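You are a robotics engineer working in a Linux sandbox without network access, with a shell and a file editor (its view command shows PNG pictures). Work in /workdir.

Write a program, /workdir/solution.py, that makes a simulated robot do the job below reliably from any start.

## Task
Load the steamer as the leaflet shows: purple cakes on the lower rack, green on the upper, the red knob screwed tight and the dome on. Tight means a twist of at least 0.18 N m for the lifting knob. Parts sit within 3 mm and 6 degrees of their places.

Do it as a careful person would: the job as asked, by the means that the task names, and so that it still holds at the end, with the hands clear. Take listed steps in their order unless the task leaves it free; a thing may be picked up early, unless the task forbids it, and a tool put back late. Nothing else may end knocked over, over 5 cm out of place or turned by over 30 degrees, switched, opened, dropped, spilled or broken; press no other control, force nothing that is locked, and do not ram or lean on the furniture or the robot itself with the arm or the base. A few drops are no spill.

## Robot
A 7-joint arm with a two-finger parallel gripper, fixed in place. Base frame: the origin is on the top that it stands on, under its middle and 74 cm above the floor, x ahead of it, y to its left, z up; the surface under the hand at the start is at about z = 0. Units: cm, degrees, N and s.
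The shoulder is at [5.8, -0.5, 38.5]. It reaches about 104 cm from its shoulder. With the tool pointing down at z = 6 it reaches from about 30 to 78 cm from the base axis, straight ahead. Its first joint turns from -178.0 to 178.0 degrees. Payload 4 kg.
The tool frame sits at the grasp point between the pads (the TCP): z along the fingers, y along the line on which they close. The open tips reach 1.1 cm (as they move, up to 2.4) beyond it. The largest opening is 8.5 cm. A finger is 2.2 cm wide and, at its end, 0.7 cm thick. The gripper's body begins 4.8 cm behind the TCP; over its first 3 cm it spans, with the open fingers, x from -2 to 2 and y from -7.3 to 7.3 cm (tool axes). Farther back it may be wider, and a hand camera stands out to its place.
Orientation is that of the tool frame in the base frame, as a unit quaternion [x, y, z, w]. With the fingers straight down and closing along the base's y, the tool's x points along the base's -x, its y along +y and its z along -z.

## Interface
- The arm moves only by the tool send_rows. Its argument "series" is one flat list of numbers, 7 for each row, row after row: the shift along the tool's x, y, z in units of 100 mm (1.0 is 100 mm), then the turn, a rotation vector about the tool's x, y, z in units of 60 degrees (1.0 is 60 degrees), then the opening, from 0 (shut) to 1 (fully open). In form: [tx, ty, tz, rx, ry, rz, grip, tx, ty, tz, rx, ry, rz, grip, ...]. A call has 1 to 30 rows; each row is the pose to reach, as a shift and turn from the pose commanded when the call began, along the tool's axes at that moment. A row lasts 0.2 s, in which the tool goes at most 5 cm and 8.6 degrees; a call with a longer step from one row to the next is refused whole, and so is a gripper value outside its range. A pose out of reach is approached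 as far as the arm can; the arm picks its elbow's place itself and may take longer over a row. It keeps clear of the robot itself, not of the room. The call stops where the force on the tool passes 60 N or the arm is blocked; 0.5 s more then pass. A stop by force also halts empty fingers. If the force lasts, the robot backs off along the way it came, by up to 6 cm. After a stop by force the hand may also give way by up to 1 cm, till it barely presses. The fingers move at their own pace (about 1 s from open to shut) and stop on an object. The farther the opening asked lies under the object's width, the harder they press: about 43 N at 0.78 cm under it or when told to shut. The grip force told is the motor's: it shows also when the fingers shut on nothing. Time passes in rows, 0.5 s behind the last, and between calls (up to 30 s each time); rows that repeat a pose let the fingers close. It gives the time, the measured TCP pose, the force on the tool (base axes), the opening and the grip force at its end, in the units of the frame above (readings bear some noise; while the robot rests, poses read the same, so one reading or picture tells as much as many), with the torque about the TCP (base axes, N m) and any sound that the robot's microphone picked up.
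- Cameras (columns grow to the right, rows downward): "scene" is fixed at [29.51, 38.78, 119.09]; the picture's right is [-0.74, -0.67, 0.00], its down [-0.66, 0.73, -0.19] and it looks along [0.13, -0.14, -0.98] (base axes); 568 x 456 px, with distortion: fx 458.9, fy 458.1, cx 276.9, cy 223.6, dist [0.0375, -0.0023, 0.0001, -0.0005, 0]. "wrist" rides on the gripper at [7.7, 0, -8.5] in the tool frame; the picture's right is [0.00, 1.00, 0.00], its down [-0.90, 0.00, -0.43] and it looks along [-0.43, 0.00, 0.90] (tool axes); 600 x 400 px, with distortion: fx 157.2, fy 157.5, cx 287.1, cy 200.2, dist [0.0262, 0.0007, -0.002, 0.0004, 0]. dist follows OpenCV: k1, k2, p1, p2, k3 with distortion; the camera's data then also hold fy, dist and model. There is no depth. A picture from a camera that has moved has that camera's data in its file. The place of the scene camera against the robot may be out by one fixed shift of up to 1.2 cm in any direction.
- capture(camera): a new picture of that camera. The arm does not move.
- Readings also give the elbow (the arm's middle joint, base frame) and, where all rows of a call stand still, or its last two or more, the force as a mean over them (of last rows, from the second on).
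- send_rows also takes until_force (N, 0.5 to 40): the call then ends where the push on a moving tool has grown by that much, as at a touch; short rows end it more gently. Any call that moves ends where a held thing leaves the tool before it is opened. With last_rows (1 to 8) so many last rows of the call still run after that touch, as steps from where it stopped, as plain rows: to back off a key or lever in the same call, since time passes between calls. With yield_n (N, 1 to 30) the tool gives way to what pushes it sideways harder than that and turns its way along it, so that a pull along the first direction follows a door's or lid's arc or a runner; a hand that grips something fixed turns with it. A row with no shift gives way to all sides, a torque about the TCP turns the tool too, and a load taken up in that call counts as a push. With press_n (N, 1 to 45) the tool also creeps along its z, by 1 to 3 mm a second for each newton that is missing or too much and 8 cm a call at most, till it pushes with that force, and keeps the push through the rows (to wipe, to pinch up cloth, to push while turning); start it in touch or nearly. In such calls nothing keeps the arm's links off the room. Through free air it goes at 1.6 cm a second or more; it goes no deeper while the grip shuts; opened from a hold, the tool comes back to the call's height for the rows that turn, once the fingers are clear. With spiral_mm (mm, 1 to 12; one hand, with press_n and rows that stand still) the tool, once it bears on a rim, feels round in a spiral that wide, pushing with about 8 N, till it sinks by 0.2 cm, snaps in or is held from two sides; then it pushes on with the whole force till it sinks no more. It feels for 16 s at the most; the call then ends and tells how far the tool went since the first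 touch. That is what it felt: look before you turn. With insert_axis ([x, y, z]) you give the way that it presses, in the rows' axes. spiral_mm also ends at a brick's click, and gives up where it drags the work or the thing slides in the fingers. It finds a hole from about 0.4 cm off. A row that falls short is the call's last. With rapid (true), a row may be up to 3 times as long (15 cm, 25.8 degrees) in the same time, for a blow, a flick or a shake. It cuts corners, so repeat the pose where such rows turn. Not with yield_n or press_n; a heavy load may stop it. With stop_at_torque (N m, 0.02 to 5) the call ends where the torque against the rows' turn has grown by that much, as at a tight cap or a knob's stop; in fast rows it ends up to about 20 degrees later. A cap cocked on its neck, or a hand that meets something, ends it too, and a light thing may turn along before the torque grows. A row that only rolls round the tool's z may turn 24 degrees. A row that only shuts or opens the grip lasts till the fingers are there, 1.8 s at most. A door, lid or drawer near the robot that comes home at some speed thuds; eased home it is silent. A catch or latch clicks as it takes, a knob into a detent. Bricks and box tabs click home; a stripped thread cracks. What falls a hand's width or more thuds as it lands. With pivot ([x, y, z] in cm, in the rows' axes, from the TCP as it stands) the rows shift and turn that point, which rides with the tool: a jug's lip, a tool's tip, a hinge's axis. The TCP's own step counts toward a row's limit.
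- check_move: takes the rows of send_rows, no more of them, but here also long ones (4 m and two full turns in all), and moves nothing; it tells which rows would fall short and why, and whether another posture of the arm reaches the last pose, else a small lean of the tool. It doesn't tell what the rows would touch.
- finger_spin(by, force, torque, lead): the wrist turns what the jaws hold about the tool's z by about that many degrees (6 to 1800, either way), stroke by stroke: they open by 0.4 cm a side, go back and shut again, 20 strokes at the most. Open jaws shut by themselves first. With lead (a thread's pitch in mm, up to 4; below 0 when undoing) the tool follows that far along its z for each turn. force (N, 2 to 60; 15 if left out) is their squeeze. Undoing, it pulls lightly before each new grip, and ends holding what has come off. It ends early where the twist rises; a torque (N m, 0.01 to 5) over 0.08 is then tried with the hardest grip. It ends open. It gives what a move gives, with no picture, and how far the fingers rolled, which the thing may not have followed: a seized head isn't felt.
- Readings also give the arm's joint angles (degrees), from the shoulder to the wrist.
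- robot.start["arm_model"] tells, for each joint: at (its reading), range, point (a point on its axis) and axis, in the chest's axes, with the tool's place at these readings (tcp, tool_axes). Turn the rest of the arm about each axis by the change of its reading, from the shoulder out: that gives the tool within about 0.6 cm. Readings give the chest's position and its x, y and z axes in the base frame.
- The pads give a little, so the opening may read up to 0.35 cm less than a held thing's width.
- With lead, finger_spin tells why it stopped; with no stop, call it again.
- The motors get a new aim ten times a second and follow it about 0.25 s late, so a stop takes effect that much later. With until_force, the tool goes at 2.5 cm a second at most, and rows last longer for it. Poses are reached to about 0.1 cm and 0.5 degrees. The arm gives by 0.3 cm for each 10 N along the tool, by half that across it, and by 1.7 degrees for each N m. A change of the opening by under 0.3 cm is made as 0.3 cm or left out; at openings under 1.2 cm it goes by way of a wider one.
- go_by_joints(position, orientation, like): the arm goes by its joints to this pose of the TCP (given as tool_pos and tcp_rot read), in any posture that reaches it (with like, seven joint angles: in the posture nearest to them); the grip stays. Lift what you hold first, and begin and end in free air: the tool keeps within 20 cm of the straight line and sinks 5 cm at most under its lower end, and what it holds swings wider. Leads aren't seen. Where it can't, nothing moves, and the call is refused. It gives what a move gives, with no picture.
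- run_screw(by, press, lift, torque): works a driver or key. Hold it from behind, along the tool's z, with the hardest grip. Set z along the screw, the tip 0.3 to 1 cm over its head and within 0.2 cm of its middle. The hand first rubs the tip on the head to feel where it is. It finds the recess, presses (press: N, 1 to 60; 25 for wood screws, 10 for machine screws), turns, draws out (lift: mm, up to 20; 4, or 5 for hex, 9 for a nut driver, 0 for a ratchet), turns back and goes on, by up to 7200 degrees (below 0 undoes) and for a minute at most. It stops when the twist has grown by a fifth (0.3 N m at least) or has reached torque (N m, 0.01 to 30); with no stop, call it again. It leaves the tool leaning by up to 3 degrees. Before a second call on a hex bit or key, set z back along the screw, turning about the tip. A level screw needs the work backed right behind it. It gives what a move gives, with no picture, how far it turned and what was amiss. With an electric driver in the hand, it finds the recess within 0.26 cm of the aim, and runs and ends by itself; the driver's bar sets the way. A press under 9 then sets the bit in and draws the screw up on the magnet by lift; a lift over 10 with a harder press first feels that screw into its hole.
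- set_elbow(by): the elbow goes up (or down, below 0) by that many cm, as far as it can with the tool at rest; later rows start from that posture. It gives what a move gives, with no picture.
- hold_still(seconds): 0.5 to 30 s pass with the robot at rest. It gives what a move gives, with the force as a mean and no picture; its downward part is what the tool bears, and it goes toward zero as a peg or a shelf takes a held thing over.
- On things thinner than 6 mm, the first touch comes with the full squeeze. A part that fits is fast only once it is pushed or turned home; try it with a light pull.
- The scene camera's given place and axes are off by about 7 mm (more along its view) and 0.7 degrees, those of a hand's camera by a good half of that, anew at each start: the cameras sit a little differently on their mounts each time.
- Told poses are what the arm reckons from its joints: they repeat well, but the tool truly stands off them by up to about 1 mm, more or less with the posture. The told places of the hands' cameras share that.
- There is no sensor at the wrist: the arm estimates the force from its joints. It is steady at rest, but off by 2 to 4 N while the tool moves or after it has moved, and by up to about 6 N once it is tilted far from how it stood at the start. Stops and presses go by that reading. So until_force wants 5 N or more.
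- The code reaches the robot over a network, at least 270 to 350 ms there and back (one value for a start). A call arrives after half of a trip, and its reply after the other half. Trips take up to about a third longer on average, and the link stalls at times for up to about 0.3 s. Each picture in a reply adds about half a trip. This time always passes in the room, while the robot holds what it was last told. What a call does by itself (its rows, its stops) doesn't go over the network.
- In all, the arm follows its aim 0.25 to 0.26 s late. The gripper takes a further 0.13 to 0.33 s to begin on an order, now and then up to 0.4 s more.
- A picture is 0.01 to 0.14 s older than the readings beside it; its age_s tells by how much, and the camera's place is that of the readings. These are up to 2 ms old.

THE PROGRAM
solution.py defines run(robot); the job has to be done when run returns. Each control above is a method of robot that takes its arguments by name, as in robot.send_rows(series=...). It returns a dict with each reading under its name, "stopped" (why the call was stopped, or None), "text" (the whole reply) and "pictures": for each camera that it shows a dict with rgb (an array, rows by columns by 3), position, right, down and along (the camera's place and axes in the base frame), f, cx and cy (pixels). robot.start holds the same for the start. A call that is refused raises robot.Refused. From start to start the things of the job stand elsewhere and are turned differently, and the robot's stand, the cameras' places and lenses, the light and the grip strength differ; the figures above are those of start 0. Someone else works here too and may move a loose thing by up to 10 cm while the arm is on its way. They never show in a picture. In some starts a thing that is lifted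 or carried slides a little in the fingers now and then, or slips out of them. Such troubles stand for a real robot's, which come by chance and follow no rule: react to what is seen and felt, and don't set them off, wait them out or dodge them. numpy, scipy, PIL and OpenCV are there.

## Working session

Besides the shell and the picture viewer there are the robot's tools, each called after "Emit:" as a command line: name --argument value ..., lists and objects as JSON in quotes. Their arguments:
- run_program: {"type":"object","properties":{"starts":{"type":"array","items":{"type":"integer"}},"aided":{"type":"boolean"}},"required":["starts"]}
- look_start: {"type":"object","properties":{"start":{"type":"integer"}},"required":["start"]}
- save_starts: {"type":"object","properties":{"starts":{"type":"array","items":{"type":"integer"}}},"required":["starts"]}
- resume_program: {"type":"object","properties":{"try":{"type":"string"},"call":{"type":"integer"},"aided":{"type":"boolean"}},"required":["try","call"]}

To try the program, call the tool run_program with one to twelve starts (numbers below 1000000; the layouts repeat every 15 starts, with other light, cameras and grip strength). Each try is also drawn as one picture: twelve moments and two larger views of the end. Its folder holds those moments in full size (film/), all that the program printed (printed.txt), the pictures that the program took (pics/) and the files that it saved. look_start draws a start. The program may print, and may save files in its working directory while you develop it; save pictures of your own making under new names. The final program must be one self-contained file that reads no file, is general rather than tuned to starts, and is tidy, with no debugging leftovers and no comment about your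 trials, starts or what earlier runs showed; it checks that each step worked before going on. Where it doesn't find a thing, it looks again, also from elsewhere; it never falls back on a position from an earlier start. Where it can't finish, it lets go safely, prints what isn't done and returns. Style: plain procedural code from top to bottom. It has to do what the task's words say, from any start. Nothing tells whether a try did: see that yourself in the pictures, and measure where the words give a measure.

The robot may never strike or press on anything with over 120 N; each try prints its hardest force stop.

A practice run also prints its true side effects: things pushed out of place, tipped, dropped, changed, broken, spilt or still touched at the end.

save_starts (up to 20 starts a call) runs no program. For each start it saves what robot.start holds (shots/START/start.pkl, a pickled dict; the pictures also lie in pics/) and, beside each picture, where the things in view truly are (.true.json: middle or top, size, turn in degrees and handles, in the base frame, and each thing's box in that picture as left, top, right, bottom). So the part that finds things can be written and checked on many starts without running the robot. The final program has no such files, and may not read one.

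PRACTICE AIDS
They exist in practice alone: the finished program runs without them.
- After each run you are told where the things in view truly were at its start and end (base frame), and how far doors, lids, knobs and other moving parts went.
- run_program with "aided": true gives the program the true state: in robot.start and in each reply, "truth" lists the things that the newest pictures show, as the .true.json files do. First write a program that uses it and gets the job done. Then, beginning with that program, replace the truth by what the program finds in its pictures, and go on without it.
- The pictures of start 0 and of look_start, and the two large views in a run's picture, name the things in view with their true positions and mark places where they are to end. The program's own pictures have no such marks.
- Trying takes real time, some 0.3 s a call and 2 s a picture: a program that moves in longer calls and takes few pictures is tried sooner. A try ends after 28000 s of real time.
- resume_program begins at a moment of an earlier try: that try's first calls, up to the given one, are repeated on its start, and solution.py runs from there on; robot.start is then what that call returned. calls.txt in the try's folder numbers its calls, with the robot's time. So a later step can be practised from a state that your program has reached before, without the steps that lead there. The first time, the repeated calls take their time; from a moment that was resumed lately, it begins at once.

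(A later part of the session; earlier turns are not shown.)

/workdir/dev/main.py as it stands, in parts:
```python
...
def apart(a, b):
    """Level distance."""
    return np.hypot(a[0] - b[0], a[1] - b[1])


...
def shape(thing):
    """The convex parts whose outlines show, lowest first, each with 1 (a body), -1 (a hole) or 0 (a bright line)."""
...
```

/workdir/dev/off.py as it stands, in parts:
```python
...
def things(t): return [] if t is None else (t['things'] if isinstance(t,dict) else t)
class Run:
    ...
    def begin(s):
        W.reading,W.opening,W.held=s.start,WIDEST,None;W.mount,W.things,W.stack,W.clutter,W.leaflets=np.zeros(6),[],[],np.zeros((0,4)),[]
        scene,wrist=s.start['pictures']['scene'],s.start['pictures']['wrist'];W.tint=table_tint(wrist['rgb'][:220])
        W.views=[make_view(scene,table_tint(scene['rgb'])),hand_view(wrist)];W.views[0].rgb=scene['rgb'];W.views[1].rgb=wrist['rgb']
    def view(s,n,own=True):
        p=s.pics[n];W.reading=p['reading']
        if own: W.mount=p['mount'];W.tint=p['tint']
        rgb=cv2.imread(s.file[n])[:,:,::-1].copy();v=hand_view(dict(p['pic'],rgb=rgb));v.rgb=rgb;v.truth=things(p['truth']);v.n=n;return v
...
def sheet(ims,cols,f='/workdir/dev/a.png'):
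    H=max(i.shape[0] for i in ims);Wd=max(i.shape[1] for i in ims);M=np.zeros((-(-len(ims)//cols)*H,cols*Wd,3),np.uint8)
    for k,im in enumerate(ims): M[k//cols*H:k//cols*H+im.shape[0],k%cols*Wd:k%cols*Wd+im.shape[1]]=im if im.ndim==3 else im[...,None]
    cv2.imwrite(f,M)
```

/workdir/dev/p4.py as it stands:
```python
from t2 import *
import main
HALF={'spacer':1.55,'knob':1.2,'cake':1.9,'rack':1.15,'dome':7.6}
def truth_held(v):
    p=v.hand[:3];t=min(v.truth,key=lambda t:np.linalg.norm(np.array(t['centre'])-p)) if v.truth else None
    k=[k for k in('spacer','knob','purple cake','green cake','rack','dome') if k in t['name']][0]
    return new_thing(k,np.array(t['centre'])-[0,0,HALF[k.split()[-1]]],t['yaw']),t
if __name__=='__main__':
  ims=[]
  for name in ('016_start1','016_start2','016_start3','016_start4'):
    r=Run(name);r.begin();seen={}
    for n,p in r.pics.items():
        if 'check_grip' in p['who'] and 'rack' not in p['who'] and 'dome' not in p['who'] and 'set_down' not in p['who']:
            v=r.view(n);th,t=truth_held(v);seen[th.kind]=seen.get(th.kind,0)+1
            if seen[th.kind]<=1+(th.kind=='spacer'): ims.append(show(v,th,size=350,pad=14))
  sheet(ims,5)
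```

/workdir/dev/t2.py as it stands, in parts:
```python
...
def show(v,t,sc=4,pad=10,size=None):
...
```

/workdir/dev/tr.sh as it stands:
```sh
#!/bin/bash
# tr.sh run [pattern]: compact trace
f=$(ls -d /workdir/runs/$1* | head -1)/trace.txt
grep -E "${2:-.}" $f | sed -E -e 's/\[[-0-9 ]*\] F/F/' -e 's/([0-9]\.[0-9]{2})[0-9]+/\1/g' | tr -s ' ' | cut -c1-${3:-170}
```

```bash
cd /workdir; dev/tr.sh 021_start21 '.' 210 | sed -n '/screw_knob>take>pick>grip>set_f/,$p' | head -75 | sed 's/persist>//'
```

```text
403 screw_knob>take>pick>grip>set_fingers 1 t761 [ 16.22 -48.5 3.55 -77.98 0.09] F [0.0, 1.8, 0.0] 3.12 17.5 
404 screw_knob>take>pick>shift 6 t763 [ 16.13 -48.55 8.59 -77.98 0.09] F [-0.1, 1.1, -2.0] 3.12 18.1 
405 screw_knob>over_rod>inspect>travel>sweep 6 t765 [ 16.24 -48.63 18.79 -77.98 -0.18] F [-0.3, 0.9, -2.0] 3.12 18.2 
406 screw_knob>over_rod>inspect>travel>sweep 14 t769 [ 35.1 -30.23 18.72 245.09 -0.07] F [-0.5, 0.9, -0.1] 3.12 17.7 
407 screw_knob>over_rod>inspect>look capture
 TRUTH held lifting knob [-0.16 -0.02 2.72] tilt 0 yaw -11
inspect rack [ 31.97 -37.15 10.1 ] [-0.04 -0.04 0. ] 0.0 35.36 0.64
408 screw_knob>over_rod>travel>sweep 5 t771 [ 31.95 -37.21 18.67 245.09 0.17] F [1.4, 1.5, -1.9] 3.12 18.0 
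409 screw_knob>over_rod>trust_grip>check_grip>look capture
 TRUTH held lifting knob [-0.22 0.03 2.67] tilt 0 yaw -11
grip knob [-0.01 -0. 3.55] [-0.01 -0.04 -0.09] 0.45 0.0 0.55
410 screw_knob>over_rod>shift 3 t774 [ 32.04 -37.03 17.62 245.09 0.32] F [-0.9, 1.9, -0.5] 3.12 18.0 
411 screw_knob>lower_to>shift 16 {'until_force': 6} t775 [ 32.03 -37.06 17.31 245.09 0.32] F [0.9, 1.6, 0.4] 3.12 17.7 ['stopped in row 5: the force on the tool changed by as much as was asked; the comm
412 screw_knob>lower_to>shift 13 {'until_force': 6} t778 [ 31.94 -37.16 17.05 244.84 0.16] F [-1.5, 0.1, 0.5] 3.12 15.9 ['stopped in row 7: the force on the tool changed by as much as was asked; the com
413 screw_knob>lower_to>shift 10 {'until_force': 6} t780 [ 31.95 -37.16 17.05 244.84 0.25] F [-1.5, 0.1, 0.5] 3.12 15.6 ['stopped in row 4: the force on the tool changed by as much as was asked; the com
414 screw_knob>feel_for_hole 2 {'press_n': 6, 'spiral_mm': 3} t797 [ 31.9 -37.52 16.97 242.52 0.34] F [-1.5, 2.4, 5.7] 3.12 15.9 ['the tool went since the first touch: [-0.03, -0.34, -0.09]']
knob at [ 31.96 -37.55 13.51]
TROUBLE the knob does not find the thread
415 clear_hand>shift 3 {'until_force': 12} t798 [ 31.58 -37.27 16.97 242.42 0.08] F [-3.9, 5.7, -1.6] 3.12 16.5 ['stopped in row 3: the force on the tool changed by as much as was asked; the commanded p
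416 clear_hand>set_down>travel>sweep 3 t800 [ 31.71 -37.47 19.56 242.42 0.31] F [0.7, 1.1, -1.9] 3.12 15.9 
417 clear_hand>set_down>travel>sweep 9 t803 [ 17.99 -48.04 19.43 214.08 -0.08] F [2.0, 2.4, -1.7] 3.12 16.1 
418 clear_hand>set_down>travel>sweep set_elbow {'by': 1.83} t805 [ 17.99 -48. 19.41 214.08 0.03] F [1.2, 1.5, -1.3] 3.12 15.9 
419 clear_hand>set_down>travel>sweep 6 t807 [ 17.89 -47.95 8.39 214.08 -0. ] F [1.5, 2.6, 0.6] 3.12 16.0 
420 clear_hand>set_down>check_grip>look capture
 TRUTH held lifting knob [-0.18 0.06 2.59] tilt 0 yaw -11
grip knob [-0.02 -0.04 3.46] [ 0.06 -0.01 0.1 ] 0.11 0.0 0.51
421 clear_hand>set_down>shift 4 {'until_force': 10} t810 [ 17.97 -47.89 4.81 214.08 0.36] F [0.4, 1.3, -0.4] 3.12 16.1 
422 clear_hand>set_down>shift 9 {'until_force': 6} t813 [ 18.04 -47.94 3.83 214.08 -0. ] F [0.7, 2.1, 5.0] 3.12 16.3 
423 clear_hand>set_down>let_go>set_fingers 1 t815 [ 18.04 -47.93 3.83 214.08 -0. ] F [1.0, 0.9, 0.3] 5.04 0.1 
424 clear_hand>set_down>shift 6 t817 [ 18.02 -47.94 8.64 214.08 -0. ] F [1.3, 0.9, -1.2] 5.04 0.0 
425 screw_knob>take>pick>set_fingers 1 t818 [ 18.04 -47.93 8.61 214.08 -0. ] F [1.3, 1.0, -1.3] 5.04 0.0 
426 screw_knob>take>pick>travel>sweep 13 t822 [ 18.09 -48.01 8.56 -76.19 -0.04] F [0.1, 2.1, -1.0] 5.04 0.0 
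427 screw_knob>take>pick>look capture
measure knob [ 18.14 -47.99 0. ] [ 18.25 -47.96 0. ] 0.86
428 screw_knob>take>pick>grip>shift 1 t823 [ 18.23 -48.01 6.66 -75.71 -0.46] F [0.0, 1.4, -0.3] 5.04 0.0 
429 screw_knob>take>pick>grip>shift 7 {'until_force': 10} t826 [ 18.25 -47.97 3.62 -75.78 0.16] F [0.9, 1.5, 0.3] 5.04 0.1 
430 screw_knob>take>pick>grip>set_fingers 1 t827 [ 18.26 -47.96 3.61 -75.78 0.16] F [1.0, 1.5, 0.5] 3.17 17.9 
431 screw_knob>take>pick>shift 6 t829 [ 18.23 -47.9 8.6 -75.78 0.16] F [-0.4, 1.9, -1.5] 3.17 18.2 
432 screw_knob>over_rod>inspect>travel>sweep 6 t832 [ 18.22 -47.87 18.82 -75.78 0.32] F [0.6, 1.7, -2.1] 3.17 18.3 
433 screw_knob>over_rod>inspect>travel>sweep 13 t835 [ 35.15 -30.27 18.84 245.19 0.1 ] F [-0.1, 1.2, -0.3] 3.17 17.9 
434 screw_knob>over_rod>inspect>look capture
 TRUTH held lifting knob [-0.18 0.02 2.44] tilt 0 yaw -81
inspect rack [ 31.59 -37.33 10.1 ] [-0.41 -0.22 0. ] 0.0 32.78 0.63
435 screw_knob>over_rod>inspect>measure_pan>views_round>travel>sweep 19 t840 [ 35.95 -37.45 18.86 175.19 -0.12] F [0.3, 2.1, -1.8] 3.17 17.7 
436 screw_knob>over_rod>inspect>measure_pan>views_round>look capture
 TRUTH held lifting knob [-0.14 0.07 2.36] tilt 0 yaw -81
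437 screw_knob>over_rod>inspect>measure_pan>views_round>travel>sweep 23 t847 [ 32.76 -33.2 18.86 259.7 -0.23] F [0.2, 0.7, -0.2] 3.17 17.5 
438 screw_knob>over_rod>inspect>measure_pan>views_round>look capture
 TRUTH held lifting knob [-0.19 -0.01 2.46] tilt 0 yaw -81
439 screw_knob>over_rod>inspect>measure_pan>views_round>travel>sweep 24 t853 [ 28.02 -36.47 18.83 -10.1 0.01] F [1.0, 1.9, -0.1] 3.17 17.9 
440 screw_knob>over_rod>inspect>measure_pan>views_round>travel>sweep set_elbow {'by': 2.43} t855 [ 28.01 -36.45 18.78 -9.64 0.02] F [0.8, 1.6, -0.8] 3.17 17.9 
441 screw_knob>over_rod>inspect>measure_pan>views_round>look capture
 TRUTH held lifting knob [-0.12 -0.04 2.38] tilt 0 yaw -81
442 screw_knob>over_rod>inspect>measure_pan>views_round>travel>sweep 23 t861 [ 31.01 -40.98 18.78 74.79 0.09] F [0.2, 2.4, -0.5] 3.17 17.8 
443 screw_knob>over_rod>inspect>measure_pan>views_round>travel>sweep set_elbow {'by': 1.74} t862 [ 31. -40.95 18.79 74.79 0. ] F [0.8, 1.8, -0.5] 3.17 17.8 
444 screw_knob>over_rod>inspect>measure_pan>views_round>look capture
 TRUTH held lifting knob [-0.05 0.01 2.39] tilt 0 yaw -81
pan 4 [ 31.55 -37.3 0. ] 177.71 0.55
445 screw_knob>over_rod>inspect>measure_pan>views_round>travel>sweep 23 t869 [ 33.17 -39.45 18.79 -11.02 0.32] F [-0.3, 1.1, -1.9] 3.17 17.9 
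446 screw_knob>over_rod>inspect>measure_pan>views_round>travel>sweep 23 t874 [ 35.44 -37.7 18.83 263.35 -0.15] F [-0.2, 0.8, -0.7] 3.17 18.2 
447 screw_knob>over_rod>inspect>measure_pan>views_round>travel>sweep 23 t880 [ 37.5 -36. 18.76 177.82 -0.01] F [-0.2, 0.8, -1.5] 3.17 17.8 
448 screw_knob>over_rod>inspect>measure_pan>views_round>travel>sweep set_elbow {'by': 4.2} t882 [ 37.42 -36.03 18.8 177.25 -0.12] F [0.4, 1.1, -1.3] 3.17 17.5 
449 screw_knob>over_rod>inspect>measure_pan>views_round>look capture
 TRUTH held lifting knob [-0.07 0.05 2.4 ] tilt 1 yaw -81
450 screw_knob>over_rod>inspect>measure_pan>views_round>travel>sweep 23 t888 [ 33.96 -31.8 18.8 262.78 -0.15] F [0.8, 1.6, -1.1] 3.17 18.0 
451 screw_knob>over_rod>inspect>measure_pan>views_round>look capture
 TRUTH held lifting knob [-0.2 -0.02 2.4 ] tilt 0 yaw -81
452 screw_knob>over_rod>inspect>measure_pan>views_round>travel>sweep 24 t894 [ 29.48 -35.35 18.79 -7.57 -0.11] F [1.5, 1.2, -0.1] 3.17 17.8 
453 screw_knob>over_rod>inspect>measure_pan>views_round>travel>sweep set_elbow {'by': 2.44} t897 [ 29.48 -35.35 18.81 -7.68 -0.11] F [0.6, 0.4, -0.6] 3.17 18.1 
454 screw_knob>over_rod>inspect>measure_pan>views_round>look capture
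 TRUTH held lifting knob [-0.08 -0.04 2.41] tilt 0 yaw -81
455 screw_knob>over_rod>inspect>measure_pan>views_round>travel>sweep 23 t903 [ 32.54 -39.61 18.77 77.25 0.34] F [-0.3, 1.6, -0.7] 3.17 18.0 
456 screw_knob>over_rod>inspect>measure_pan>views_round>travel>sweep set_elbow {'by': 2.02} t904 [ 32.55 -39.6 18.8 77.25 0.34] F [-0.2, 1.0, -0.8] 3.17 18.3 
457 screw_knob>over_rod>inspect>measure_pan>views_round>look capture
 TRUTH held lifting knob [-0.12 -0.03 2.4 ] tilt 0 yaw -81
```

```bash
cd /workdir; grep -A14 'knob at' runs/021_start26/trace.txt | sed 's/persist>//' | tr -s ' ' | cut -c1-300; tail -12 runs/021_start26/trace.txt | cut -c1-300
```

```text
knob at [48.77 -3.43 13.1 ]
429 screw_knob><genexpr>>spin_knob finger_spin {'by': 720, 'force': 15, 'torque': 0.33, 'lead': 1.25} t842 [ 48.78 -3.49 16.47 115.16 -0.28] [ -22 38 -26 108 -154 -40 -84] F [1.8, 1.8, -1.0] 4.76 0.0 ['fingers rolled: 720.0', 'strokes: 5']
430 screw_knob><genexpr>>spin_knob finger_spin {'by': 720, 'force': 15, 'torque': 0.33, 'lead': 1.25} t907 [ 48.75 -3.39 16.21 115.06 -0.5 ] [ -22 39 -26 108 -153 -39 -85] F [-0.1, 2.0, 0.0] 4.76 0.2 ['fingers rolled: 720.0', 'strokes: 6']
431 screw_knob><genexpr>>spin_knob finger_spin {'by': 720, 'force': 15, 'torque': 0.33, 'lead': 1.25} t972 [ 48.75 -3.44 15.86 115. -0.41] [ -22 39 -25 108 -154 -38 -85] F [0.6, 2.3, -0.7] 4.76 0.1 ['fingers rolled: 720.0', 'strokes: 6']
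432 screw_knob><genexpr>>spin_knob finger_spin {'by': 720, 'force': 15, 'torque': 0.33, 'lead': 1.25} t986 [48.76 -3.43 15.85 91.94 -0.32] [ -18 38 -19 108 -160 -37 -102] F [0.3, 1.8, 0.1] 4.76 0.1 ['fingers rolled: 11.0', 'strokes: 2', 'stopped: the twist at the wrist rose to the torque asked for']
433 screw_knob>spin_knob finger_spin {'by': 720, 'force': 15, 'torque': 0.33, 'lead': 1.25} t999 [48.76 -3.39 15.86 88.3 -0.24] [ -17 38 -18 108 -161 -37 -105] F [0.7, 1.7, -0.3] 4.76 0.1 ['fingers rolled: 1.0', 'strokes: 2', 'stopped: the twist at the wrist rose to the torque asked for']
434 screw_knob>set_fingers 1 t1001 [48.76 -3.39 15.86 88.3 -0.24] [ -17 38 -18 108 -161 -37 -105] F [0.7, 2.0, -0.2] 5.03 0.0 
435 screw_knob>shift 5 t1002 [48.81 -3.37 19.9 88.3 -0.24] [ -21 34 -24 106 -160 -44 -106] F [0.5, 1.2, -0.2] 5.03 0.1 
436 screw_knob>inspect>travel>sweep 14 t1006 [47.29 0.11 19.83 11.82 -0.24] [ -7 31 -10 110 -172 -40 -176] F [0.8, 0.8, 0.7] 5.03 0.0 
437 screw_knob>inspect>travel>sweep 14 t1007 [47.16 0.02 19.9 9.29 -0.12] [ -5 30 -7 110 -174 -40 -176] F [0.8, 1.5, -0.5] 5.03 0.1 ['out of reach, approached as far as the arm can: row 2 (row 2: joint 5, 7 at its end (1 is at the shoulder); sh']
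TROUBLE a move was cut short
438 clear_hand>look capture
439 clear_hand>set_fingers 1 t1009 [47.15 0.03 19.88 9.29 -0.24] [ -5 30 -7 110 -174 -40 -176] F [0.9, 1.2, -0.4] 6.05 0.0 
440 clear_hand>shift 3 {'until_force': 12} t1011 [47.18 0.08 21.95 9.29 -0.12] [ -5 28 -8 109 -175 -44 -176] F [0.2, 1.6, -0.2] 6.05 0.1 
441 set_fingers 1 t1013 [47.18 0.08 21.92 9.29 -0.12] [ -5 28 -7 109 -175 -44 -176] F [0.0, 1.6, -0.4] 8.53 0.0 
458 persist>search_table>survey>travel>sweep 11  t1032 [43.76 10.07 36.99 24.49 -2.5 ] [   3   16  -16   95 -175  -72 -176] F [1.0, 1.3, 1.4] 8.53 0.1 ['out of reach, approached as far as the arm can: row 2 (row 2: joint 5, 7 at its end (1 is at the shoulder); sh']
TROUBLE a move was cut short
459 persist>clear_hand>look capture
460 persist>clear_hand>set_fingers 1  t1034 [43.77 10.05 36.99 24.37 -2.47] [   3   16  -16   95 -175  -72 -176] F [1.3, 1.5, 1.4] 8.53 0.2 
461 persist>clear_hand>shift 3 {'until_force': 12} t1035 [43.73 10.03 39.02 24.37 -2.34] [   3   15  -16   93 -176  -75 -175] F [-0.2, 1.6, -0.8] 8.53 0.1 
462 persist>set_fingers 1  t1036 [43.73 10.03 38.97 24.37 -2.47] [   3   15  -16   93 -176  -75 -175] F [-0.2, 1.6, -0.9] 8.53 0.0 
463 persist>search_table>survey>travel>sweep 10  t1038 [42.71 11.95 38.99 27.55 -2.97] [   5   15  -17   93 -175  -76 -176] F [0.2, 1.6, -1.2] 8.53 0.1 ['out of reach, approached as far as the arm can: row 2 (row 2: joint 5, 7 at its end (1 is at the shoulder); sh']
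TROUBLE a move was cut short
464 give_up>clear_hand>look capture
465 give_up>clear_hand>set_fingers 1  t1039 [42.73 11.94 38.98 27.55 -2.97] [   5   15  -17   93 -175  -76 -176] F [0.4, 1.6, -1.0] 8.53 0.2 
466 give_up>clear_hand>shift 3 {'until_force': 12} t1041 [42.75 11.93 40.98 27.55 -2.97] [   5   14  -17   90 -175  -79 -175] F [-0.9, 0.5, -1.0] 8.53 0.1 
cpu 28.148804662
```

```bash
cd /workdir; cat > dev/q2.py <<'F'
import sys,glob,re,numpy as np
for d in sorted(glob.glob('/workdir/runs/0[12]*')):
    if d.split('/')[-1]<'016': continue
    prev=None;big=0
    try: L=open(d+'/trace.txt').read().split('\n')
    except: continue
    for l in L:
        m=re.search(r'\[([-\d ]*)\] F',l)
        if m:
            j=np.array(m.group(1).split(),int);f=abs(j[4])>90;big=max(big,abs(j[4]))
            if prev is not None and f!=pf: print(d[-11:]);print('  ',' '.join(prev.split())[:170]);print('  ',' '.join(l.split())[:170])
            prev,pf=l,f
    print(d[-11:],big,end=' ')
F
python3 dev/q2.py
```

```text
/016_start1 62 /016_start2
   198 persist>load_cake>take>pick>travel>sweep 13 t365 [ 35.56 -23.99 20.91 -41.21 26.59] [-21 20 22 142 43 -10 -45] F [1.4, 0.5, -1.1] 6.04 0.2
   199 persist>load_cake>take>pick>travel>sweep 13 t369 [ 35.32 -24.05 20.9 27.5 39.88] [-56 34 20 124 115 -58 -25] F [1.8, 2.0, 0.1] 6.04 0.0
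/016_start2
   202 persist>load_cake>take>pick>travel>sweep set_elbow {'by': 1.43} t374 [ 24.84 -15.58 8.11 27.52 40.02] [-83 57 5 142 91 -40 30] F [2.2, 1.0, 1.0] 6.04 0.0
   203 persist>load_cake>take>pick>shift 1 t375 [ 24.93 -15.45 6.06 27.69 40.07] [-83 61 5 141 87 -40 35] F [1.5, -1.3, 0.7] 6.04 0.1
/016_start2
   205 persist>load_cake>take>pick>set_fingers 1 t379 [ 24.88 -15.6 3.2 27.66 39.75] [-83 67 5 140 81 -42 42] F [0.5, 1.5, 2.9] 4.67 17.7
   206 persist>load_cake>take>pick>shift 5 t380 [ 24.84 -15.69 8.23 27.64 39.9 ] [-84 56 5 142 92 -39 30] F [0.1, 0.4, 0.0] 4.67 17.6
/016_start2
   207 persist>load_cake>take>set_down>travel>sweep 5 t382 [ 25.7 -16.39 15.68 27.65 39.8 ] [-81 40 6 142 110 -43 5] F [1.6, -0.8, -1.2] 4.67 17.7
   208 persist>load_cake>take>set_down>travel>sweep 11 t385 [ 27.03 -35.8 15.77 -8.86 39.65] [-82 40 7 130 90 -43 -16] F [0.9, 0.4, -0.3] 4.67 17.2
/016_start2
   322 persist>load_cake>take>pick>travel>sweep set_elbow {'by': 2.0} t607 [ 34.1 16.43 8.43 -35.64 19.7 ] [ 52 44 4 135 88 17 -173] F [-0.3, -0.7, 1.3] 6.0 0.1
   323 persist>load_cake>take>pick>travel>sweep 13 t611 [34.1 15.91 8.47 30.02 -0.08] [ 43 41 18 131 128 -15 -127] F [-1.0, 1.1, 0.0] 6.0 0.0
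/016_start2 175 /016_start3 53 /016_start4 61 /017_start5 39 /017_start6 27 /017_start7 39 /017_start8 38 /018_start5 88 /018_start6 41 /018_start7 61 /018_start8 43 019_start10 60 019_start11
   393 persist>load_cake>take>pick>travel>sweep 15 t721 [ 55.77 3.53 17.69 -36.27 54.7 ] [ 39 48 9 126 -72 -46 5] F [1.6, 1.2, -1.1] 6.01 0.1
   394 persist>load_cake>take>pick>travel>sweep 12 t725 [ 93.94 6.1 17.67 -36.54 55.32] [ 16 79 -4 31 -114 -50 91] F [0.8, 0.8, -2.0] 6.01 0.1
019_start11
   402 persist>load_cake>take>set_down>travel>sweep 4 t738 [ 94.35 5.97 12.91 -36.64 55.06] [ 16 85 -4 27 -114 -49 90] F [0.5, 0.7, -2.3] 4.68 18.3
   403 persist>load_cake>take>set_down>travel>sweep 12 t742 [ 69.04 6.73 12.86 -34.81 55.19] [ 37 60 15 101 -81 -36 21] F [0.1, 0.2, -0.6] 4.68 17.7
019_start11 115 019_start12 61 019_start13
   306 persist>load_cake>take>set_down>travel>sweep set_elbow {'by': 1.82} t573 [ 36.02 -11.56 8.43 87.99 -20.29] [ 5 44 9 134 78 15 11] F [1.0, -0.6, -0.9] 4.67 16.0
   308 persist>load_cake>take>set_down>shift 4 {'until_force': 10} t576 [ 36.01 -11.48 4.56 88.3 -22.66] [ 7 52 9 134 104 16 -18] F [1.4, -0.8, -0.4] 4.67 15.7
019_start13
   310 persist>load_cake>take>set_down>let_go>set_fingers 1 t579 [ 36.05 -11.34 3.47 88.24 -23.43] [ 7 54 7 133 106 19 -22] F [1.3, -1.4, 0.0] 6.05 0.1
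   311 persist>load_cake>take>set_down>shift 6 t582 [ 36.03 -11.39 8.51 88.19 -23.42] [ 10 45 12 134 77 16 10] F [1.5, -1.2, -1.4] 6.05 0.0
019_start13 106 019_start14 38 /019_start9 62 020_start11 10 021_start15 63 021_start16 54 021_start17
   334 persist>load_cake>take>pick>travel>sweep set_elbow {'by': 2.31} t630 [ 34.08 16.47 8.41 -35.23 20.15] [ 71 47 29 136 50 -1 -135] F [0.1, -0.9, -2.4] 5.98 0.0 ['out of
   335 persist>load_cake>take>pick>travel>sweep 13 t633 [34.02 15.99 8.47 30.13 0.02] [ 58 46 40 132 108 -29 -108] F [1.1, -0.5, -0.1] 5.98 0.1
021_start17 174 021_start18 90 021_start19 65 021_start20
   391 persist>load_cake>take>set_down>travel>sweep set_elbow {'by': 11.46} t710 [ 66.43 20.42 9.62 -22.8 54.38] [ 66 72 43 99 86 12 -162] F [-0.7, 0.1, -2.2] 4.61 16.9 ['ou
   392 persist>load_cake>take>set_down>travel>sweep 3 t711 [ 66.55 20.87 7.35 -21.6 54.47] [ 62 73 37 98 97 17 -172] F [-1.9, -0.6, 0.2] 4.61 17.2
021_start20
   400 persist>load_cake>take>pick>travel>sweep 2 t725 [ 66.49 20.6 8.5 -22.06 53.29] [ 40 64 2 97 104 45 -157] F [-2.4, -0.4, -1.2] 6.01 0.0
   401 persist>load_cake>take>pick>travel>sweep 12 t729 [67.91 19.97 8.44 17.95 0.15] [ 1 74 -48 55 50 68 -24] F [1.2, 0.0, -1.1] 6.01 0.0
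021_start20 108 021_start21 64 021_start22 60 021_start23 37 021_start24 63 021_start25 42 021_start26
   366 persist>load_cake>take>pick>travel>sweep 15 t678 [ 55.94 3.38 17.7 -36.53 55.09] [ 42 48 14 126 -71 -44 3] F [1.4, 1.6, -0.2] 5.98 0.0
   367 persist>load_cake>take>pick>travel>sweep 12 t681 [ 93.73 6.15 17.52 -36.56 54.73] [ 17 79 -2 32 -117 -50 92] F [1.2, 0.6, -1.4] 5.98 0.0
021_start26
   374 persist>load_cake>take>set_down>travel>sweep 4 t693 [ 94.16 6.13 12.83 -36.45 54.85] [ 17 85 -1 27 -117 -49 91] F [1.5, 0.9, -2.0] 4.69 20.1
   375 persist>load_cake>take>set_down>travel>sweep 12 t696 [ 69.02 6.63 12.8 -34.79 55.13] [ 40 61 20 101 -81 -32 19] F [2.2, 0.8, -0.2] 4.69 19.2
021_start26
   384 persist>load_cake>take>pick>travel>sweep 2 t710 [ 69.06 6.66 8.46 -34.45 53.36] [ 30 64 6 99 -75 -42 19] F [1.3, 0.8, -1.0] 6.05 0.0
   385 persist>load_cake>take>pick>travel>sweep 12 t715 [70. 6.04 8.46 5.16 -0.11] [ -12 74 -49 57 -129 -68 154] F [0.7, 2.2, -0.4] 6.05 0.0
021_start26 176 
```

```bash
cd /workdir; dev/tr.sh 021_start21 '^(pan|inspect|TROUBLE|grip knob)' | tail -42; dev/tr.sh 021_start25 '.' 200 | sed -n '/^112 /,/^123 /p' | sed 's/persist>//'
```

```text
inspect rack [ 32.02 -37.24 10.1 ] [ 0.02 -0.12 0. ] 0.0 35.71 0.69
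inspect rack [ 32.02 -37.16 10.1 ] [ 0.02 -0.05 0. ] 0.0 35.23 0.71
inspect rack [ 32. -37.13 10.1 ] [-0.01 -0.01 0. ] 0.0 35.38 0.69
inspect rack [ 31.98 -37.11 10.1 ] [-0.02 0.01 0. ] 0.0 35.52 0.71
inspect rack [ 31.99 -37.22 10.1 ] [-0.02 -0.11 0. ] 0.0 35.13 0.65
inspect rack [ 32. -37.17 10.1 ] [ 0. -0.06 0. ] 0.0 35.43 0.62
inspect rack [ 32.06 -37.19 10.1 ] [ 0.05 -0.07 0. ] 0.0 35.25 0.62
inspect rack [ 32.03 -37.22 10.1 ] [ 0.03 -0.1 0. ] 0.0 35.35 0.52
inspect rack [ 31.97 -37.15 10.1 ] [-0.04 -0.04 0. ] 0.0 35.36 0.64
grip knob [-0.01 -0. 3.55] [-0.01 -0.04 -0.09] 0.45 0.0 0.55
TROUBLE the knob does not find the thread
grip knob [-0.02 -0.04 3.46] [ 0.06 -0.01 0.1 ] 0.11 0.0 0.51
inspect rack [ 31.59 -37.33 10.1 ] [-0.41 -0.22 0. ] 0.0 32.78 0.63
pan 4 [ 31.55 -37.3 0. ] 177.71 0.55
pan 4 [ 33.25 -35.84 0. ] -96.90 0.07
pan 4 [ 33.19 -35.79 0. ] -177.00 0.06
TROUBLE the pan cannot be measured
grip knob [-0.01 0. 3.61] [ 0.11 -0.02 0.23] 0.10 0.0 0.51
inspect rack [ 33.07 -35.71 10.1 ] [-0.03 -0.1 0. ] 1.90e-06 35.18 0.08
pan 4 [ 33.2 -35.64 0. ] -176.32 0.06
pan 4 [ 33.19 -35.62 0. ] -176.17 0.05
pan 4 [ 33.19 -35.68 0. ] -176.49 0.07
TROUBLE the pan cannot be measured
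grip knob [ 0. -0. 3.5] [0. 0.01 0.14] 0.46 0.0 0.82
inspect rack [ 33.11 -35.75 10.1 ] [-0.02 -0.13 0. ] 2.95e-06 -30.23 0.07
pan 4 [ 33.19 -35.77 0. ] -109.63 0.06
pan 4 [ 33.2 -35.66 0. ] -112.01 0.06
pan 4 [ 33.28 -35.22 0. ] -108.21 0.06
TROUBLE the pan cannot be measured
grip knob [ 0.05 -0. 3.62] [ 0.09 -0.03 0.21] 0.47 0.0 0.63
inspect rack [ 33.02 -35.72 10.1 ] [-0.06 -0.12 0. ] 3.52e-06 -31.51 0.06
pan 4 [ 33.2 -35.63 0. ] -176.39 0.06
pan 4 [ 33.21 -35.51 0. ] -175.66 0.07
pan 4 [ 33.22 -35.57 0. ] -176.14 0.05
TROUBLE the pan cannot be measured
grip knob [-0.04 0. 3.63] [-0.09 -0.01 0.02] 0.25 0.0 0.71
inspect rack [ 33.1 -35.71 10.1 ] [-0.03 -0.09 0. ] 4.09e-06 34.78 0.05
pan 4 [ 33.21 -35.66 0. ] -176.40 0.06
pan 4 [ 33.21 -35.57 0. ] -112.53 0.05
pan 4 [ 33.21 -35.78 0. ] -97.39 0.10
TROUBLE the pan cannot be measured
grip knob [ 0. -0. 3.69] [0.07 0. 0.18] 0.33 0.0 0.55
112 load_rack>take>pick>grip>set_fingers 1 t228 [42.06 -2.02 3.42 -3.21 0.34] F [1.0, -0.7, 2.7] 2.28 40.2 
113 load_rack>take>pick>shift 6 t230 [42.08 -1.99 8.46 -3.09 0.34] F [-0.3, 1.2, -3.5] 2.2 37.3 
114 load_rack>trust_grip>check_grip>look capture
 TRUTH held steaming rack [0.01 0.11 2.26] tilt 0 yaw 112
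grip rack [-0.07 -0. 3.42] [-0.02 -0.02 0.02] 0.42 8.87 0.90
115 load_rack>slide_on_rod>over_rod>inspect>travel>sweep 6 t233 [42.11 -2.04 18.66 -3.09 0.34] F [-0.2, 0.6, -1.7] 2.2 36.3 
116 load_rack>slide_on_rod>over_rod>inspect>travel>sweep set_elbow {'by': 1.83} t236 [42.11 -2.02 18.61 -3.09 0.34] F [0.3, 0.2, -0.5] 2.2 36.9 
117 load_rack>slide_on_rod>over_rod>inspect>travel>sweep 20 t240 [ 39.01 -24.89 18.66 -75.46 0.34] F [-0.6, 1.3, -0.9] 2.2 37.3 
118 load_rack>slide_on_rod>over_rod>inspect>look capture
 TRUTH held steaming rack [0.06 0.14 2.96] tilt 0 yaw 112
inspect pan [ 42.04 -36.86 0. ] [0. 0.02 0. ] 1.20e-06 -0.0 0.68
119 load_rack>slide_on_rod>over_rod>travel>sweep 7 t243 [ 41.93 -36.93 18.5 -75.87 0.46] F [0.4, 0.4, -0.2] 2.2 37.3 
120 load_rack>slide_on_rod>over_rod>trust_grip>check_grip>look capture
 TRUTH held steaming rack [0.01 0.13 2.9 ] tilt 0 yaw 112
grip rack [-0.1 -0.02 3.44] [-0.05 0.03 0.57] 0.46 0.16 0.86
121 load_rack>slide_on_rod>over_rod>shift 1 t245 [ 42.1 -37. 18.15 -75.87 0. ] F [-0.5, 0.2, 1.0] 2.2 36.8 
122 load_rack>slide_on_rod>lower_to>shift 15 {'until_force': 6} t248 [ 42.15 -37.04 16.48 -75.87 0.07] F [-2.2, -0.5, 1.4] 2.2 37.4 ['stopped in row 12: the force on the tool changed by as muc
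123 load_rack>slide_on_rod>lower_to>shift 7 {'until_force': 6} t250 [ 42.15 -37.04 16.48 -75.87 -0.02] F [-2.2, -0.4, 1.5] 2.2 36.9 ['stopped in row 4: the force on the tool changed by as much
```

```bash
cd /workdir/dev; cat > q3.py <<'F'
from p4 import *
r=Run('021_start21');r.begin();ims=[]
for n in (409,420,474):
    v=r.view(n);th,t=truth_held(v);ims.append(show(v,th,size=400,pad=25))
for n in (436,438,441,444):
    v=r.view(n);ims.append(v.rgb[:,:,::-1])
sheet([cv2.resize(i,(600,400)) if i.shape[1]>500 else i for i in ims],3)
F
python3 q3.py
```

```text
(no output)
```

View /workdir/dev/a.png

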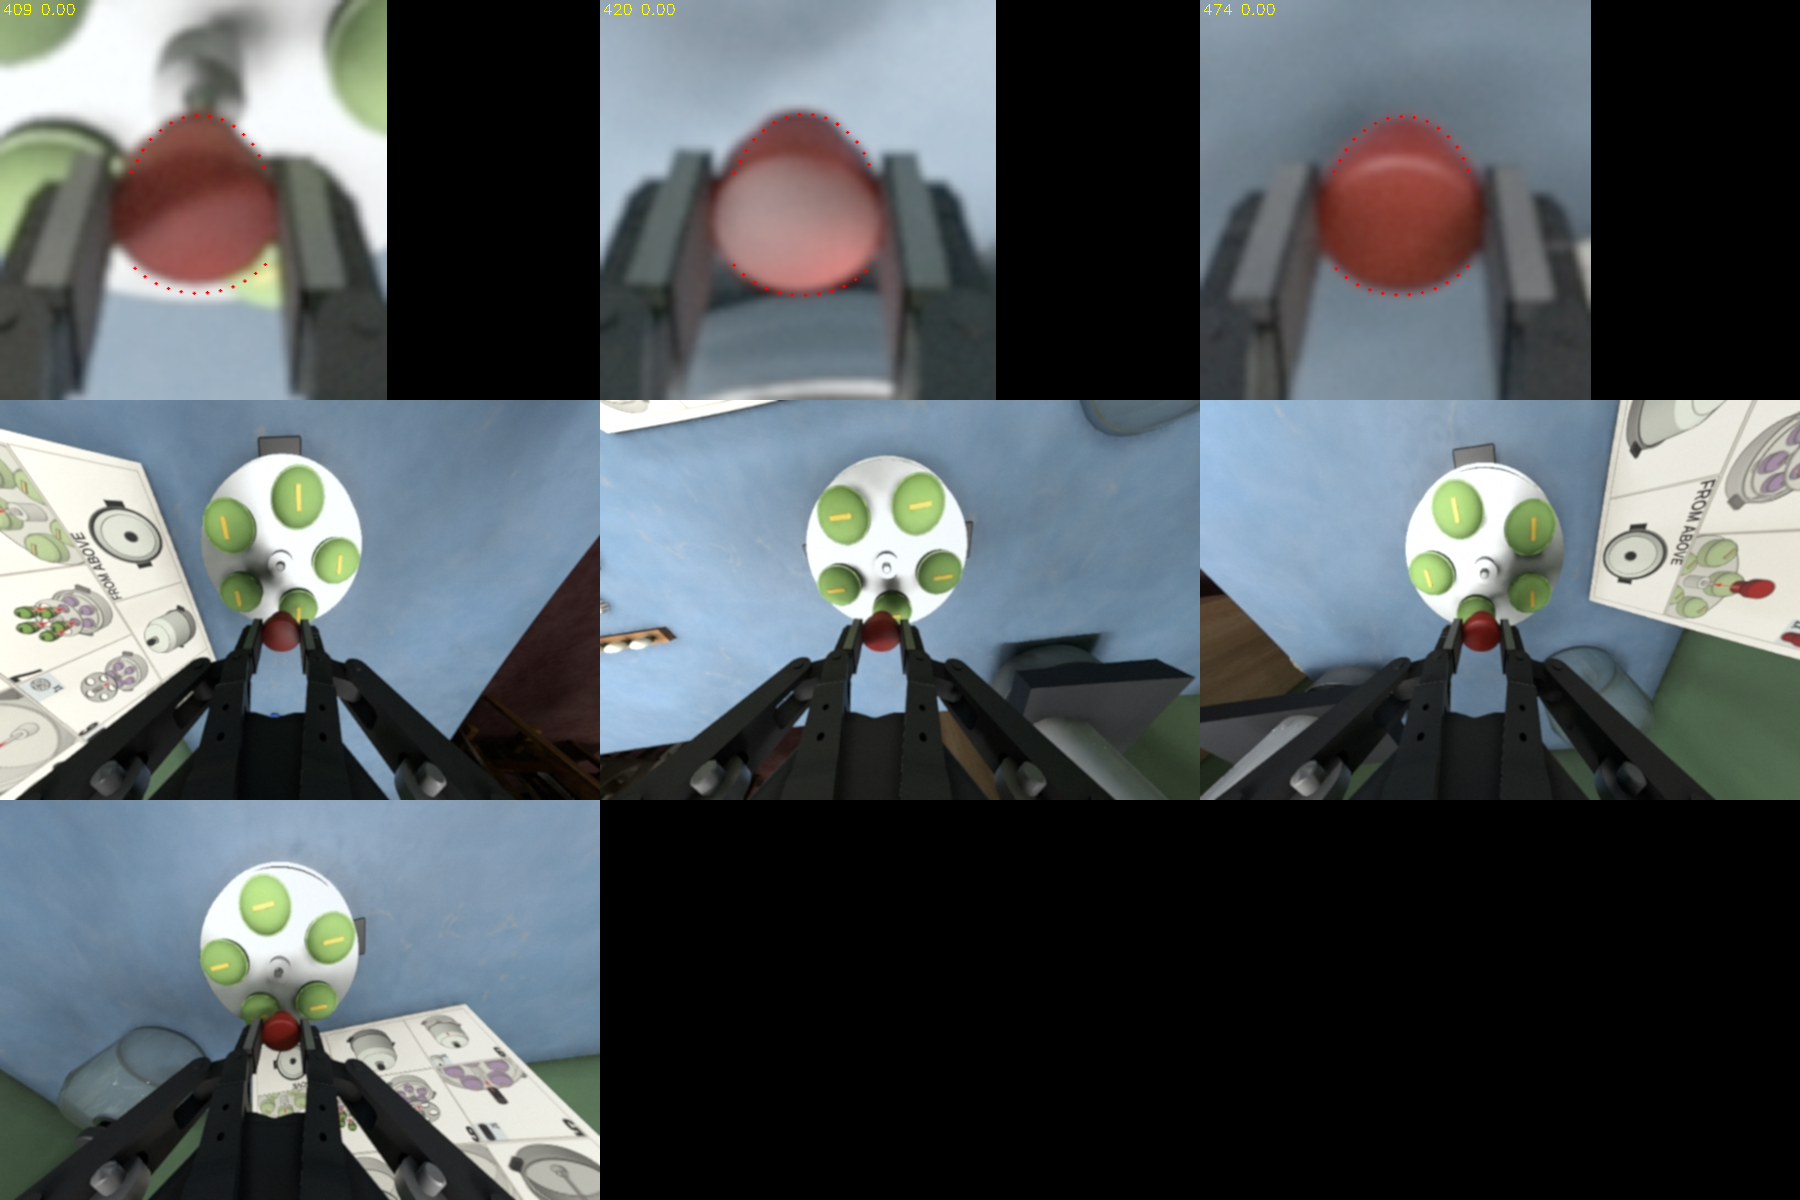

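```bash
cd /workdir; for s in 17 18 22 25 19; do echo == $s; dev/tr.sh 021_start$s '^(inspect|seated|grip .*cake|     TRUTH.*cake)|seat_cake>lower|seat_cake>leave>set' 150 | sed 's/persist>load_cake>//' | grep -B5 -E '^seated \[.*\] -?([3-9])\.' | head -24; done
```

```text
== 17
 TRUTH held purple cake cup [ 0.04 -0.06 1.45] tilt 0 yaw -179
grip purple cake [-0.02 0. 3.46] [-0.11 -0.03 0.01] 1.84 2.08 0.73
182 seat_cake>lower_to>shift 7 {'until_force': 6} t329 [53.72 6.14 7.17 41.12 1.82] F [-0.6, -1.0, -0.5] 4.69 18.4 
183 seat_cake>leave>set_fingers 1 t331 [53.72 6.14 7.16 41.12 1.82] F [-0.2, -1.0, -0.4] 5.63 0.1 
inspect rack [48.7 3.62 4.7 ] [-0.06 0.06 0. ] 1.47e-06 0.76 0.53
seated [ 0.01 0.11 -0.1 ] -3.63 0.88
--
 TRUTH held green cake cup [ 0.01 -0.07 1.61] tilt 0 yaw -2
grip green cake [-0.02 -0. 3.52] [-0.02 -0.01 0.03] 0.95 2.77 0.76
352 seat_cake>lower_to>shift 7 {'until_force': 6} t660 [51.23 8.6 12.66 45.03 0.74] F [0.0, 0.6, -1.2] 4.69 17.6 
353 seat_cake>leave>set_fingers 1 t662 [51.23 8.6 12.67 45.03 0.74] F [-0.2, 0.5, -0.7] 5.63 0.1 
inspect rack [48.78 3.56 10.1 ] [0.02 0. 0. ] 8.53e-07 -34.95 0.72
seated [ 0.05 0.14 -0.11] -5.23 0.81
 TRUTH held green cake cup [-0.06 -0.01 1.91] tilt 4 yaw 5
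grip green cake [-0.03 -0. 3.53] [-0.12 0. 0.23] 2.21 5.91 0.81
367 seat_cake>lower_to>shift 7 {'until_force': 6} t682 [51.25 8.47 12.75 39.77 2.17] F [0.4, 0.4, -1.1] 4.69 18.5 
368 seat_cake>leave>set_fingers 1 t683 [51.26 8.48 12.77 39.77 2.17] F [0.2, 0.6, -1.0] 5.63 0.1 
inspect rack [48.74 3.49 10.1 ] [-0.03 -0.06 0. ] 1.20e-06 -33.94 0.53
seated [ 0.05 -0.04 -0.13] -3.31 0.83
== 18
 TRUTH held green cake cup [-0. -0.03 1.52] tilt 0 yaw -23
grip green cake [-0. 0. 3.43] [ 0.07 0.03 -0.1 ] 0.41 2.49 0.75
315 seat_cake>lower_to>shift 7 {'until_force': 6} t586 [58.34 22.69 12.59 66.01 0.76] F [0.9, 0.4, 1.2] 4.68 19.2 
316 seat_cake>leave>set_fingers 1 t587 [58.34 22.69 12.6 66.01 0.76] F [1.0, 0.3, 1.4] 5.65 0.0 
inspect rack [55.89 17.7 10.1 ] [0.02 0.01 0. ] 0.0 -35.58 0.73
seated [ 0.06 0.1 -0.03] -4.34 0.86
 TRUTH held green cake cup [ 0.14 -0.02 1.94] tilt 4 yaw -20
grip green cake [ 0.03 -0. 3.54] [-0. 0.02 0.2 ] 3.48 4.66 0.85
329 seat_cake>lower_to>shift 7 {'until_force': 6} t607 [58.21 22.47 12.83 63.67 3.74] F [0.3, -0.6, 1.2] 4.68 19.3 
330 seat_cake>leave>set_fingers 1 t608 [58.21 22.47 12.86 63.67 3.74] F [0.1, -0.5, 1.5] 5.65 0.1 
inspect rack [55.82 17.65 10.1 ] [-0.05 -0.04 0. ] 8.53e-07 -35.20 0.58
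seated [-0.01 -0.01 -0.09] -4.62 0.88
 TRUTH held green cake cup [-0.01 -0.06 1.94] tilt 4 yaw -19
grip green cake [-0.02 0. 3.55] [-0.04 0. 0.24] 2.83 5.65 0.81
343 seat_cake>lower_to>shift 7 {'until_force': 6} t627 [58.23 22.56 12.91 62.26 3.14] F [1.6, 0.0, 0.1] 4.68 18.5 
344 seat_cake>leave>set_fingers 1 t628 [58.23 22.56 12.9 62.26 3.14] F [1.5, -0.4, 0.4] 5.65 0.1 
inspect rack [55.8 17.56 10.1 ] [-0.07 -0.13 0. ] 1.20e-06 -33.29 0.61
seated [ 0.14 -0.14 -0.07] -6.27 0.86
--
 TRUTH held green cake cup [-0.09 -0.02 2. ] tilt 3 yaw 21
grip green cake [-0.04 -0. 3.59] [-0.06 0.02 0.15] 1.31 4.30 0.81
369 seat_cake>lower_to>shift 6 {'until_force': 6} t665 [58.28 22.67 12.8 25.66 1.44] F [0.1, -0.3, 0.4] 4.68 19.5 
370 seat_cake>leave>set_fingers 1 t666 [58.28 22.67 12.85 25.66 1.44] F [0.1, -0.4, 0.8] 5.69 0.0 
inspect rack [55.77 17.6 10.1 ] [-0.1 -0.09 0. ] 1.20e-06 -33.90 0.60
== 22
 TRUTH held purple cake cup [0.07 0.03 1.59] tilt 0 yaw -96
grip purple cake [-0.01 0. 3.49] [-0.09 -0.01 0.11] 0.26 0.08 0.90
265 seat_cake>lower_to>shift 6 {'until_force': 6} t499 [ 43.33 -2.66 7.33 -39.26 0.22] F [-1.4, 2.5, -0.7] 4.65 17.0 
266 seat_cake>leave>set_fingers 1 t501 [ 43.32 -2.66 7.35 -39.26 0.22] F [-1.5, 2.5, -0.2] 5.61 0.0 
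inspect rack [48.76 -3.48 4.7 ] [-0. 0.03 0. ] 2.09e-06 0.44 0.57
seated [ 0.09 0.13 -0.08] -4.14 0.87
== 25
 TRUTH held green cake cup [0.01 0.04 1.55] tilt 0 yaw 167
grip green cake [-0.01 0. 3.45] [0.06 0. 0.01] 1.40 2.22 0.81
452 seat_cake>lower_to>shift 7 {'until_force': 6} t853 [ 45.38 -41.38 12.62 9.52 1.15] F [-1.9, -1.3, 1.5] 4.6 18.7 
453 seat_cake>leave>set_fingers 1 t854 [ 45.37 -41.38 12.62 9.52 1.15] F [-1.9, -1.3, 1.9] 5.6 0.0 
inspect rack [ 42.09 -36.87 10.1 ] [0.05 0.01 0. ] 0.0 -35.61 0.67
seated [ 0.11 -0.04 -0.04] -3.59 0.67
== 19
 TRUTH held green cake cup [-0.08 -0.05 1.48] tilt 0 yaw 27
grip green cake [-0. 0. 3.44] [-0.06 -0.04 -0.02] 0.19 -0.58 0.78
342 seat_cake>lower_to>shift 7 {'until_force': 6} t664 [44.29 -5.64 12.56 20.28 0. ] F [0.9, -0.8, 1.7] 4.68 23.1 
343 seat_cake>leave>set_fingers 1 t666 [44.28 -5.64 12.56 20.28 0. ] F [0.8, -1.0, 1.6] 5.62 0.0 
inspect rack [ 41.58 -10.62 10.1 ] [-0.16 -0. 0. ] 1.20e-06 34.86 0.66
seated [-0.07 0.04 -0.12] 3.35 0.75
```

```bash
cd /workdir; for s in 15 16 22 23; do echo == $s; dev/tr.sh 021_start$s '.' 170 | sed 's/persist>//' | grep -B13 TROUBLE | grep -v sweep; done
```

```text
== 15
68 load_spacer>take>pick>look capture
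measure spacer [65.81 0.47 0. ] [65.65 0.47 0. ] 0.28
70 load_spacer>take>pick>look capture
measure spacer [65.96 0.42 0. ] [65.65 0.5 0. ] 0.31
71 load_spacer>take>pick>look capture
measure spacer [65.94 0.43 0. ] [65.64 0.55 0. ] 0.24
72 load_spacer>take>pick>look capture
measure spacer [65.94 0.43 0. ] [65.44 0.53 0. ] 0.27
73 load_spacer>take>pick>look capture
measure spacer [65.95 0.44 0. ] [65.69 0.49 0. ] 0.39
TROUBLE the spacer does not stand as it should
== 16
grip green cake [-0.05 -0. 3.56] [ 0.01 -0.03 0.05] 1.42 1.82 0.69
382 load_cake>seat_cake>shift 1 t689 [ 47.27 -35.31 14.64 259.77 -1.58] F [-0.7, -0.1, 0.2] 4.64 20.0 
383 load_cake>seat_cake>lower_to>shift 7 {'until_force': 6} t692 [ 47.22 -35.32 12.72 259.77 -2.03] F [-0.7, 0.1, -0.6] 4.64 19.8 
384 load_cake>seat_cake>leave>set_fingers 1 t693 [ 47.23 -35.31 12.76 259.78 -1.51] F [-0.7, 0.1, -0.1] 5.59 0.1 
385 load_cake>seat_cake>leave>shift 4 t695 [ 47.22 -35.34 17.65 259.77 -1.72] F [-1.8, 0.3, -0.7] 5.59 0.1 
387 load_cake>inspect>look capture
inspect rack [ 41.97 -36.97 10.1 ] [0. 0.03 0. ] 1.47e-06 -35.96 0.77
seated [-0.06 0.06 -0.02] 0.82 0.88
388 load_cake>take>pick>set_fingers 1 t698 [ 43.27 -29.65 17.61 259.77 -0.09] F [-0.1, 0.0, -0.1] 6.0 0.1 
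391 load_cake>take>pick>look capture
TROUBLE the green cake is not where it was
== 22
66 find_steamer>measure_pan>views_round>look capture
pan 4 [48.76 -3.51 0. ] -134.57 0.82
67 load_spacer>take>pick>set_fingers 1 t135 [ 50.89 -6.74 18.46 125.33 0. ] F [-0.1, 0.5, -0.1] 3.99 0.1 
71 load_spacer>take>pick>look capture
measure spacer [31.25 1.99 0. ] [31.53 2. 0. ] 0.91
72 load_spacer>take>pick>grip>shift 1 t144 [31.61 2.03 7.23 4.36 0.12] F [-0.4, 1.3, 0.5] 3.99 0.0 
73 load_spacer>take>pick>grip>shift 7 {'until_force': 10} t147 [31.49 2.05 4.13 4.36 0.22] F [-0.9, 0.2, -0.4] 3.99 0.1 
74 load_spacer>take>pick>grip>set_fingers 1 t148 [31.48 2.05 4.15 4.36 0.34] F [-0.9, 0.3, -0.4] 1.59 0.0 
75 load_spacer>take>pick>grip>set_fingers 1 t150 [31.48 2.05 4.15 4.36 0.34] F [-0.9, 0.2, -0.3] 3.99 0.1 
TROUBLE the fingers did not get hold of the spacer
== 23
428 put_dome>take>pick>look capture
measure dome [ 54.93 -43.26 0. ] [ 54.1 -42.64 0. ] 0.27
430 put_dome>take>pick>look capture
measure dome [ 55.06 -43.43 0. ] [ 54.33 -42.85 0. ] 0.18
431 put_dome>take>pick>look capture
measure dome [ 55.1 -43.43 0. ] [ 54.37 -42.82 0. ] 0.21
432 put_dome>take>pick>look capture
measure dome [ 55.1 -43.42 0. ] [ 54.35 -42.84 0. ] 0.18
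433 put_dome>take>pick>look capture
measure dome [ 55.12 -43.43 0. ] [ 54.23 -42.74 0. ] 0.25
TROUBLE the dome does not stand as it should
```

```bash
cd /workdir/dev; cat > q4.py <<'F'
from p4 import *
ims=[]
for name,ns in (('021_start15',(68,73)),('021_start22',(71,)),('021_start23',(428,433)),('021_start16',(391,))):
    r=Run(name);r.begin()
    for n in ns:
        v=r.view(n);ims.append(v.rgb[:,:,::-1]);print(name,n,v.hand,[(t['name'],t['centre']) for t in v.truth if apart(t['centre'],v.hand)<13])
    if '22' in name: print([(n,t['centre']) for n,p in r.pics.items() if n<110 for t in things(p['truth']) if 'spacer' in t['name'] and n>60])
sheet(ims,3)
F
python3 q4.py
```

```text
021_start15 68 [65.11  0.34  9.17  0.34 -0.  ] [('spacer tube', [64.9, 0.6, 1.6])]
021_start15 73 [65.85  0.46  9.22  0.34  0.  ] [('spacer tube', [64.9, 0.6, 1.6])]
021_start22 71 [31.56  1.87  9.15  4.24 -0.13] [('purple cake cup', [26.3, 11.2, 1.9]), ('spacer tube', [31.6, 2.0, 1.6]), ('lifting knob', [37.1, 8.6, 1.2])]
[(63, [39.5, 13.4, 1.6]), (63, [31.6, 2.0, 1.6]), (66, [39.5, 13.4, 1.6]), (66, [31.6, 2.0, 1.6]), (71, [39.5, 13.4, 1.6]), (71, [31.6, 2.0, 1.6]), (76, [39.5, 13.4, 1.6]), (76, [28.6, 7.4, 1.6]), (82, [39.5, 13.4, 1.6]), (82, [28.6, 7.4, 1.6]), (84, [39.5, 13.4, 1.6]), (84, [28.6, 7.4, 1.6]), (87, [39.5, 13.4, 1.6]), (87, [28.6, 7.4, 1.6]), (89, [39.5, 13.4, 1.6]), (89, [28.6, 7.4, 1.6]), (91, [39.5, 13.4, 1.6]), (91, [28.6, 7.4, 1.6]), (94, [39.5, 13.4, 1.6]), (94, [28.6, 7.4, 1.6]), (96, [39.5, 13.4, 1.6]), (96, [28.6, 7.4, 1.6]), (98, [39.5, 13.4, 1.6]), (98, [28.6, 7.4, 1.6]), (100, [39.5, 13.4, 1.6]), (100, [28.6, 7.4, 1.6]), (102, [39.5, 13.4, 1.6]), (102, [28.6, 7.4, 1.6]), (104, [39.5, 13.4, 1.6]), (104, [28.6, 7.4, 1.6]), (108, [39.5, 13.4, 1.6]), (108, [28.6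, 7.4, 1.6])]
021_start23 428 [ 54.15 -42.65  20.25 -41.47  -0.24] [('glass dome', [53.9, -42.4, 7.6])]
021_start23 433 [ 54.89 -43.3   20.22 -41.58   0.25] [('glass dome', [53.9, -42.4, 7.6])]
021_start16 391 [ 81.57 -51.8    7.94 -44.32  45.12] [('green cake cup', [82.2, -43.7, 1.9])]
```

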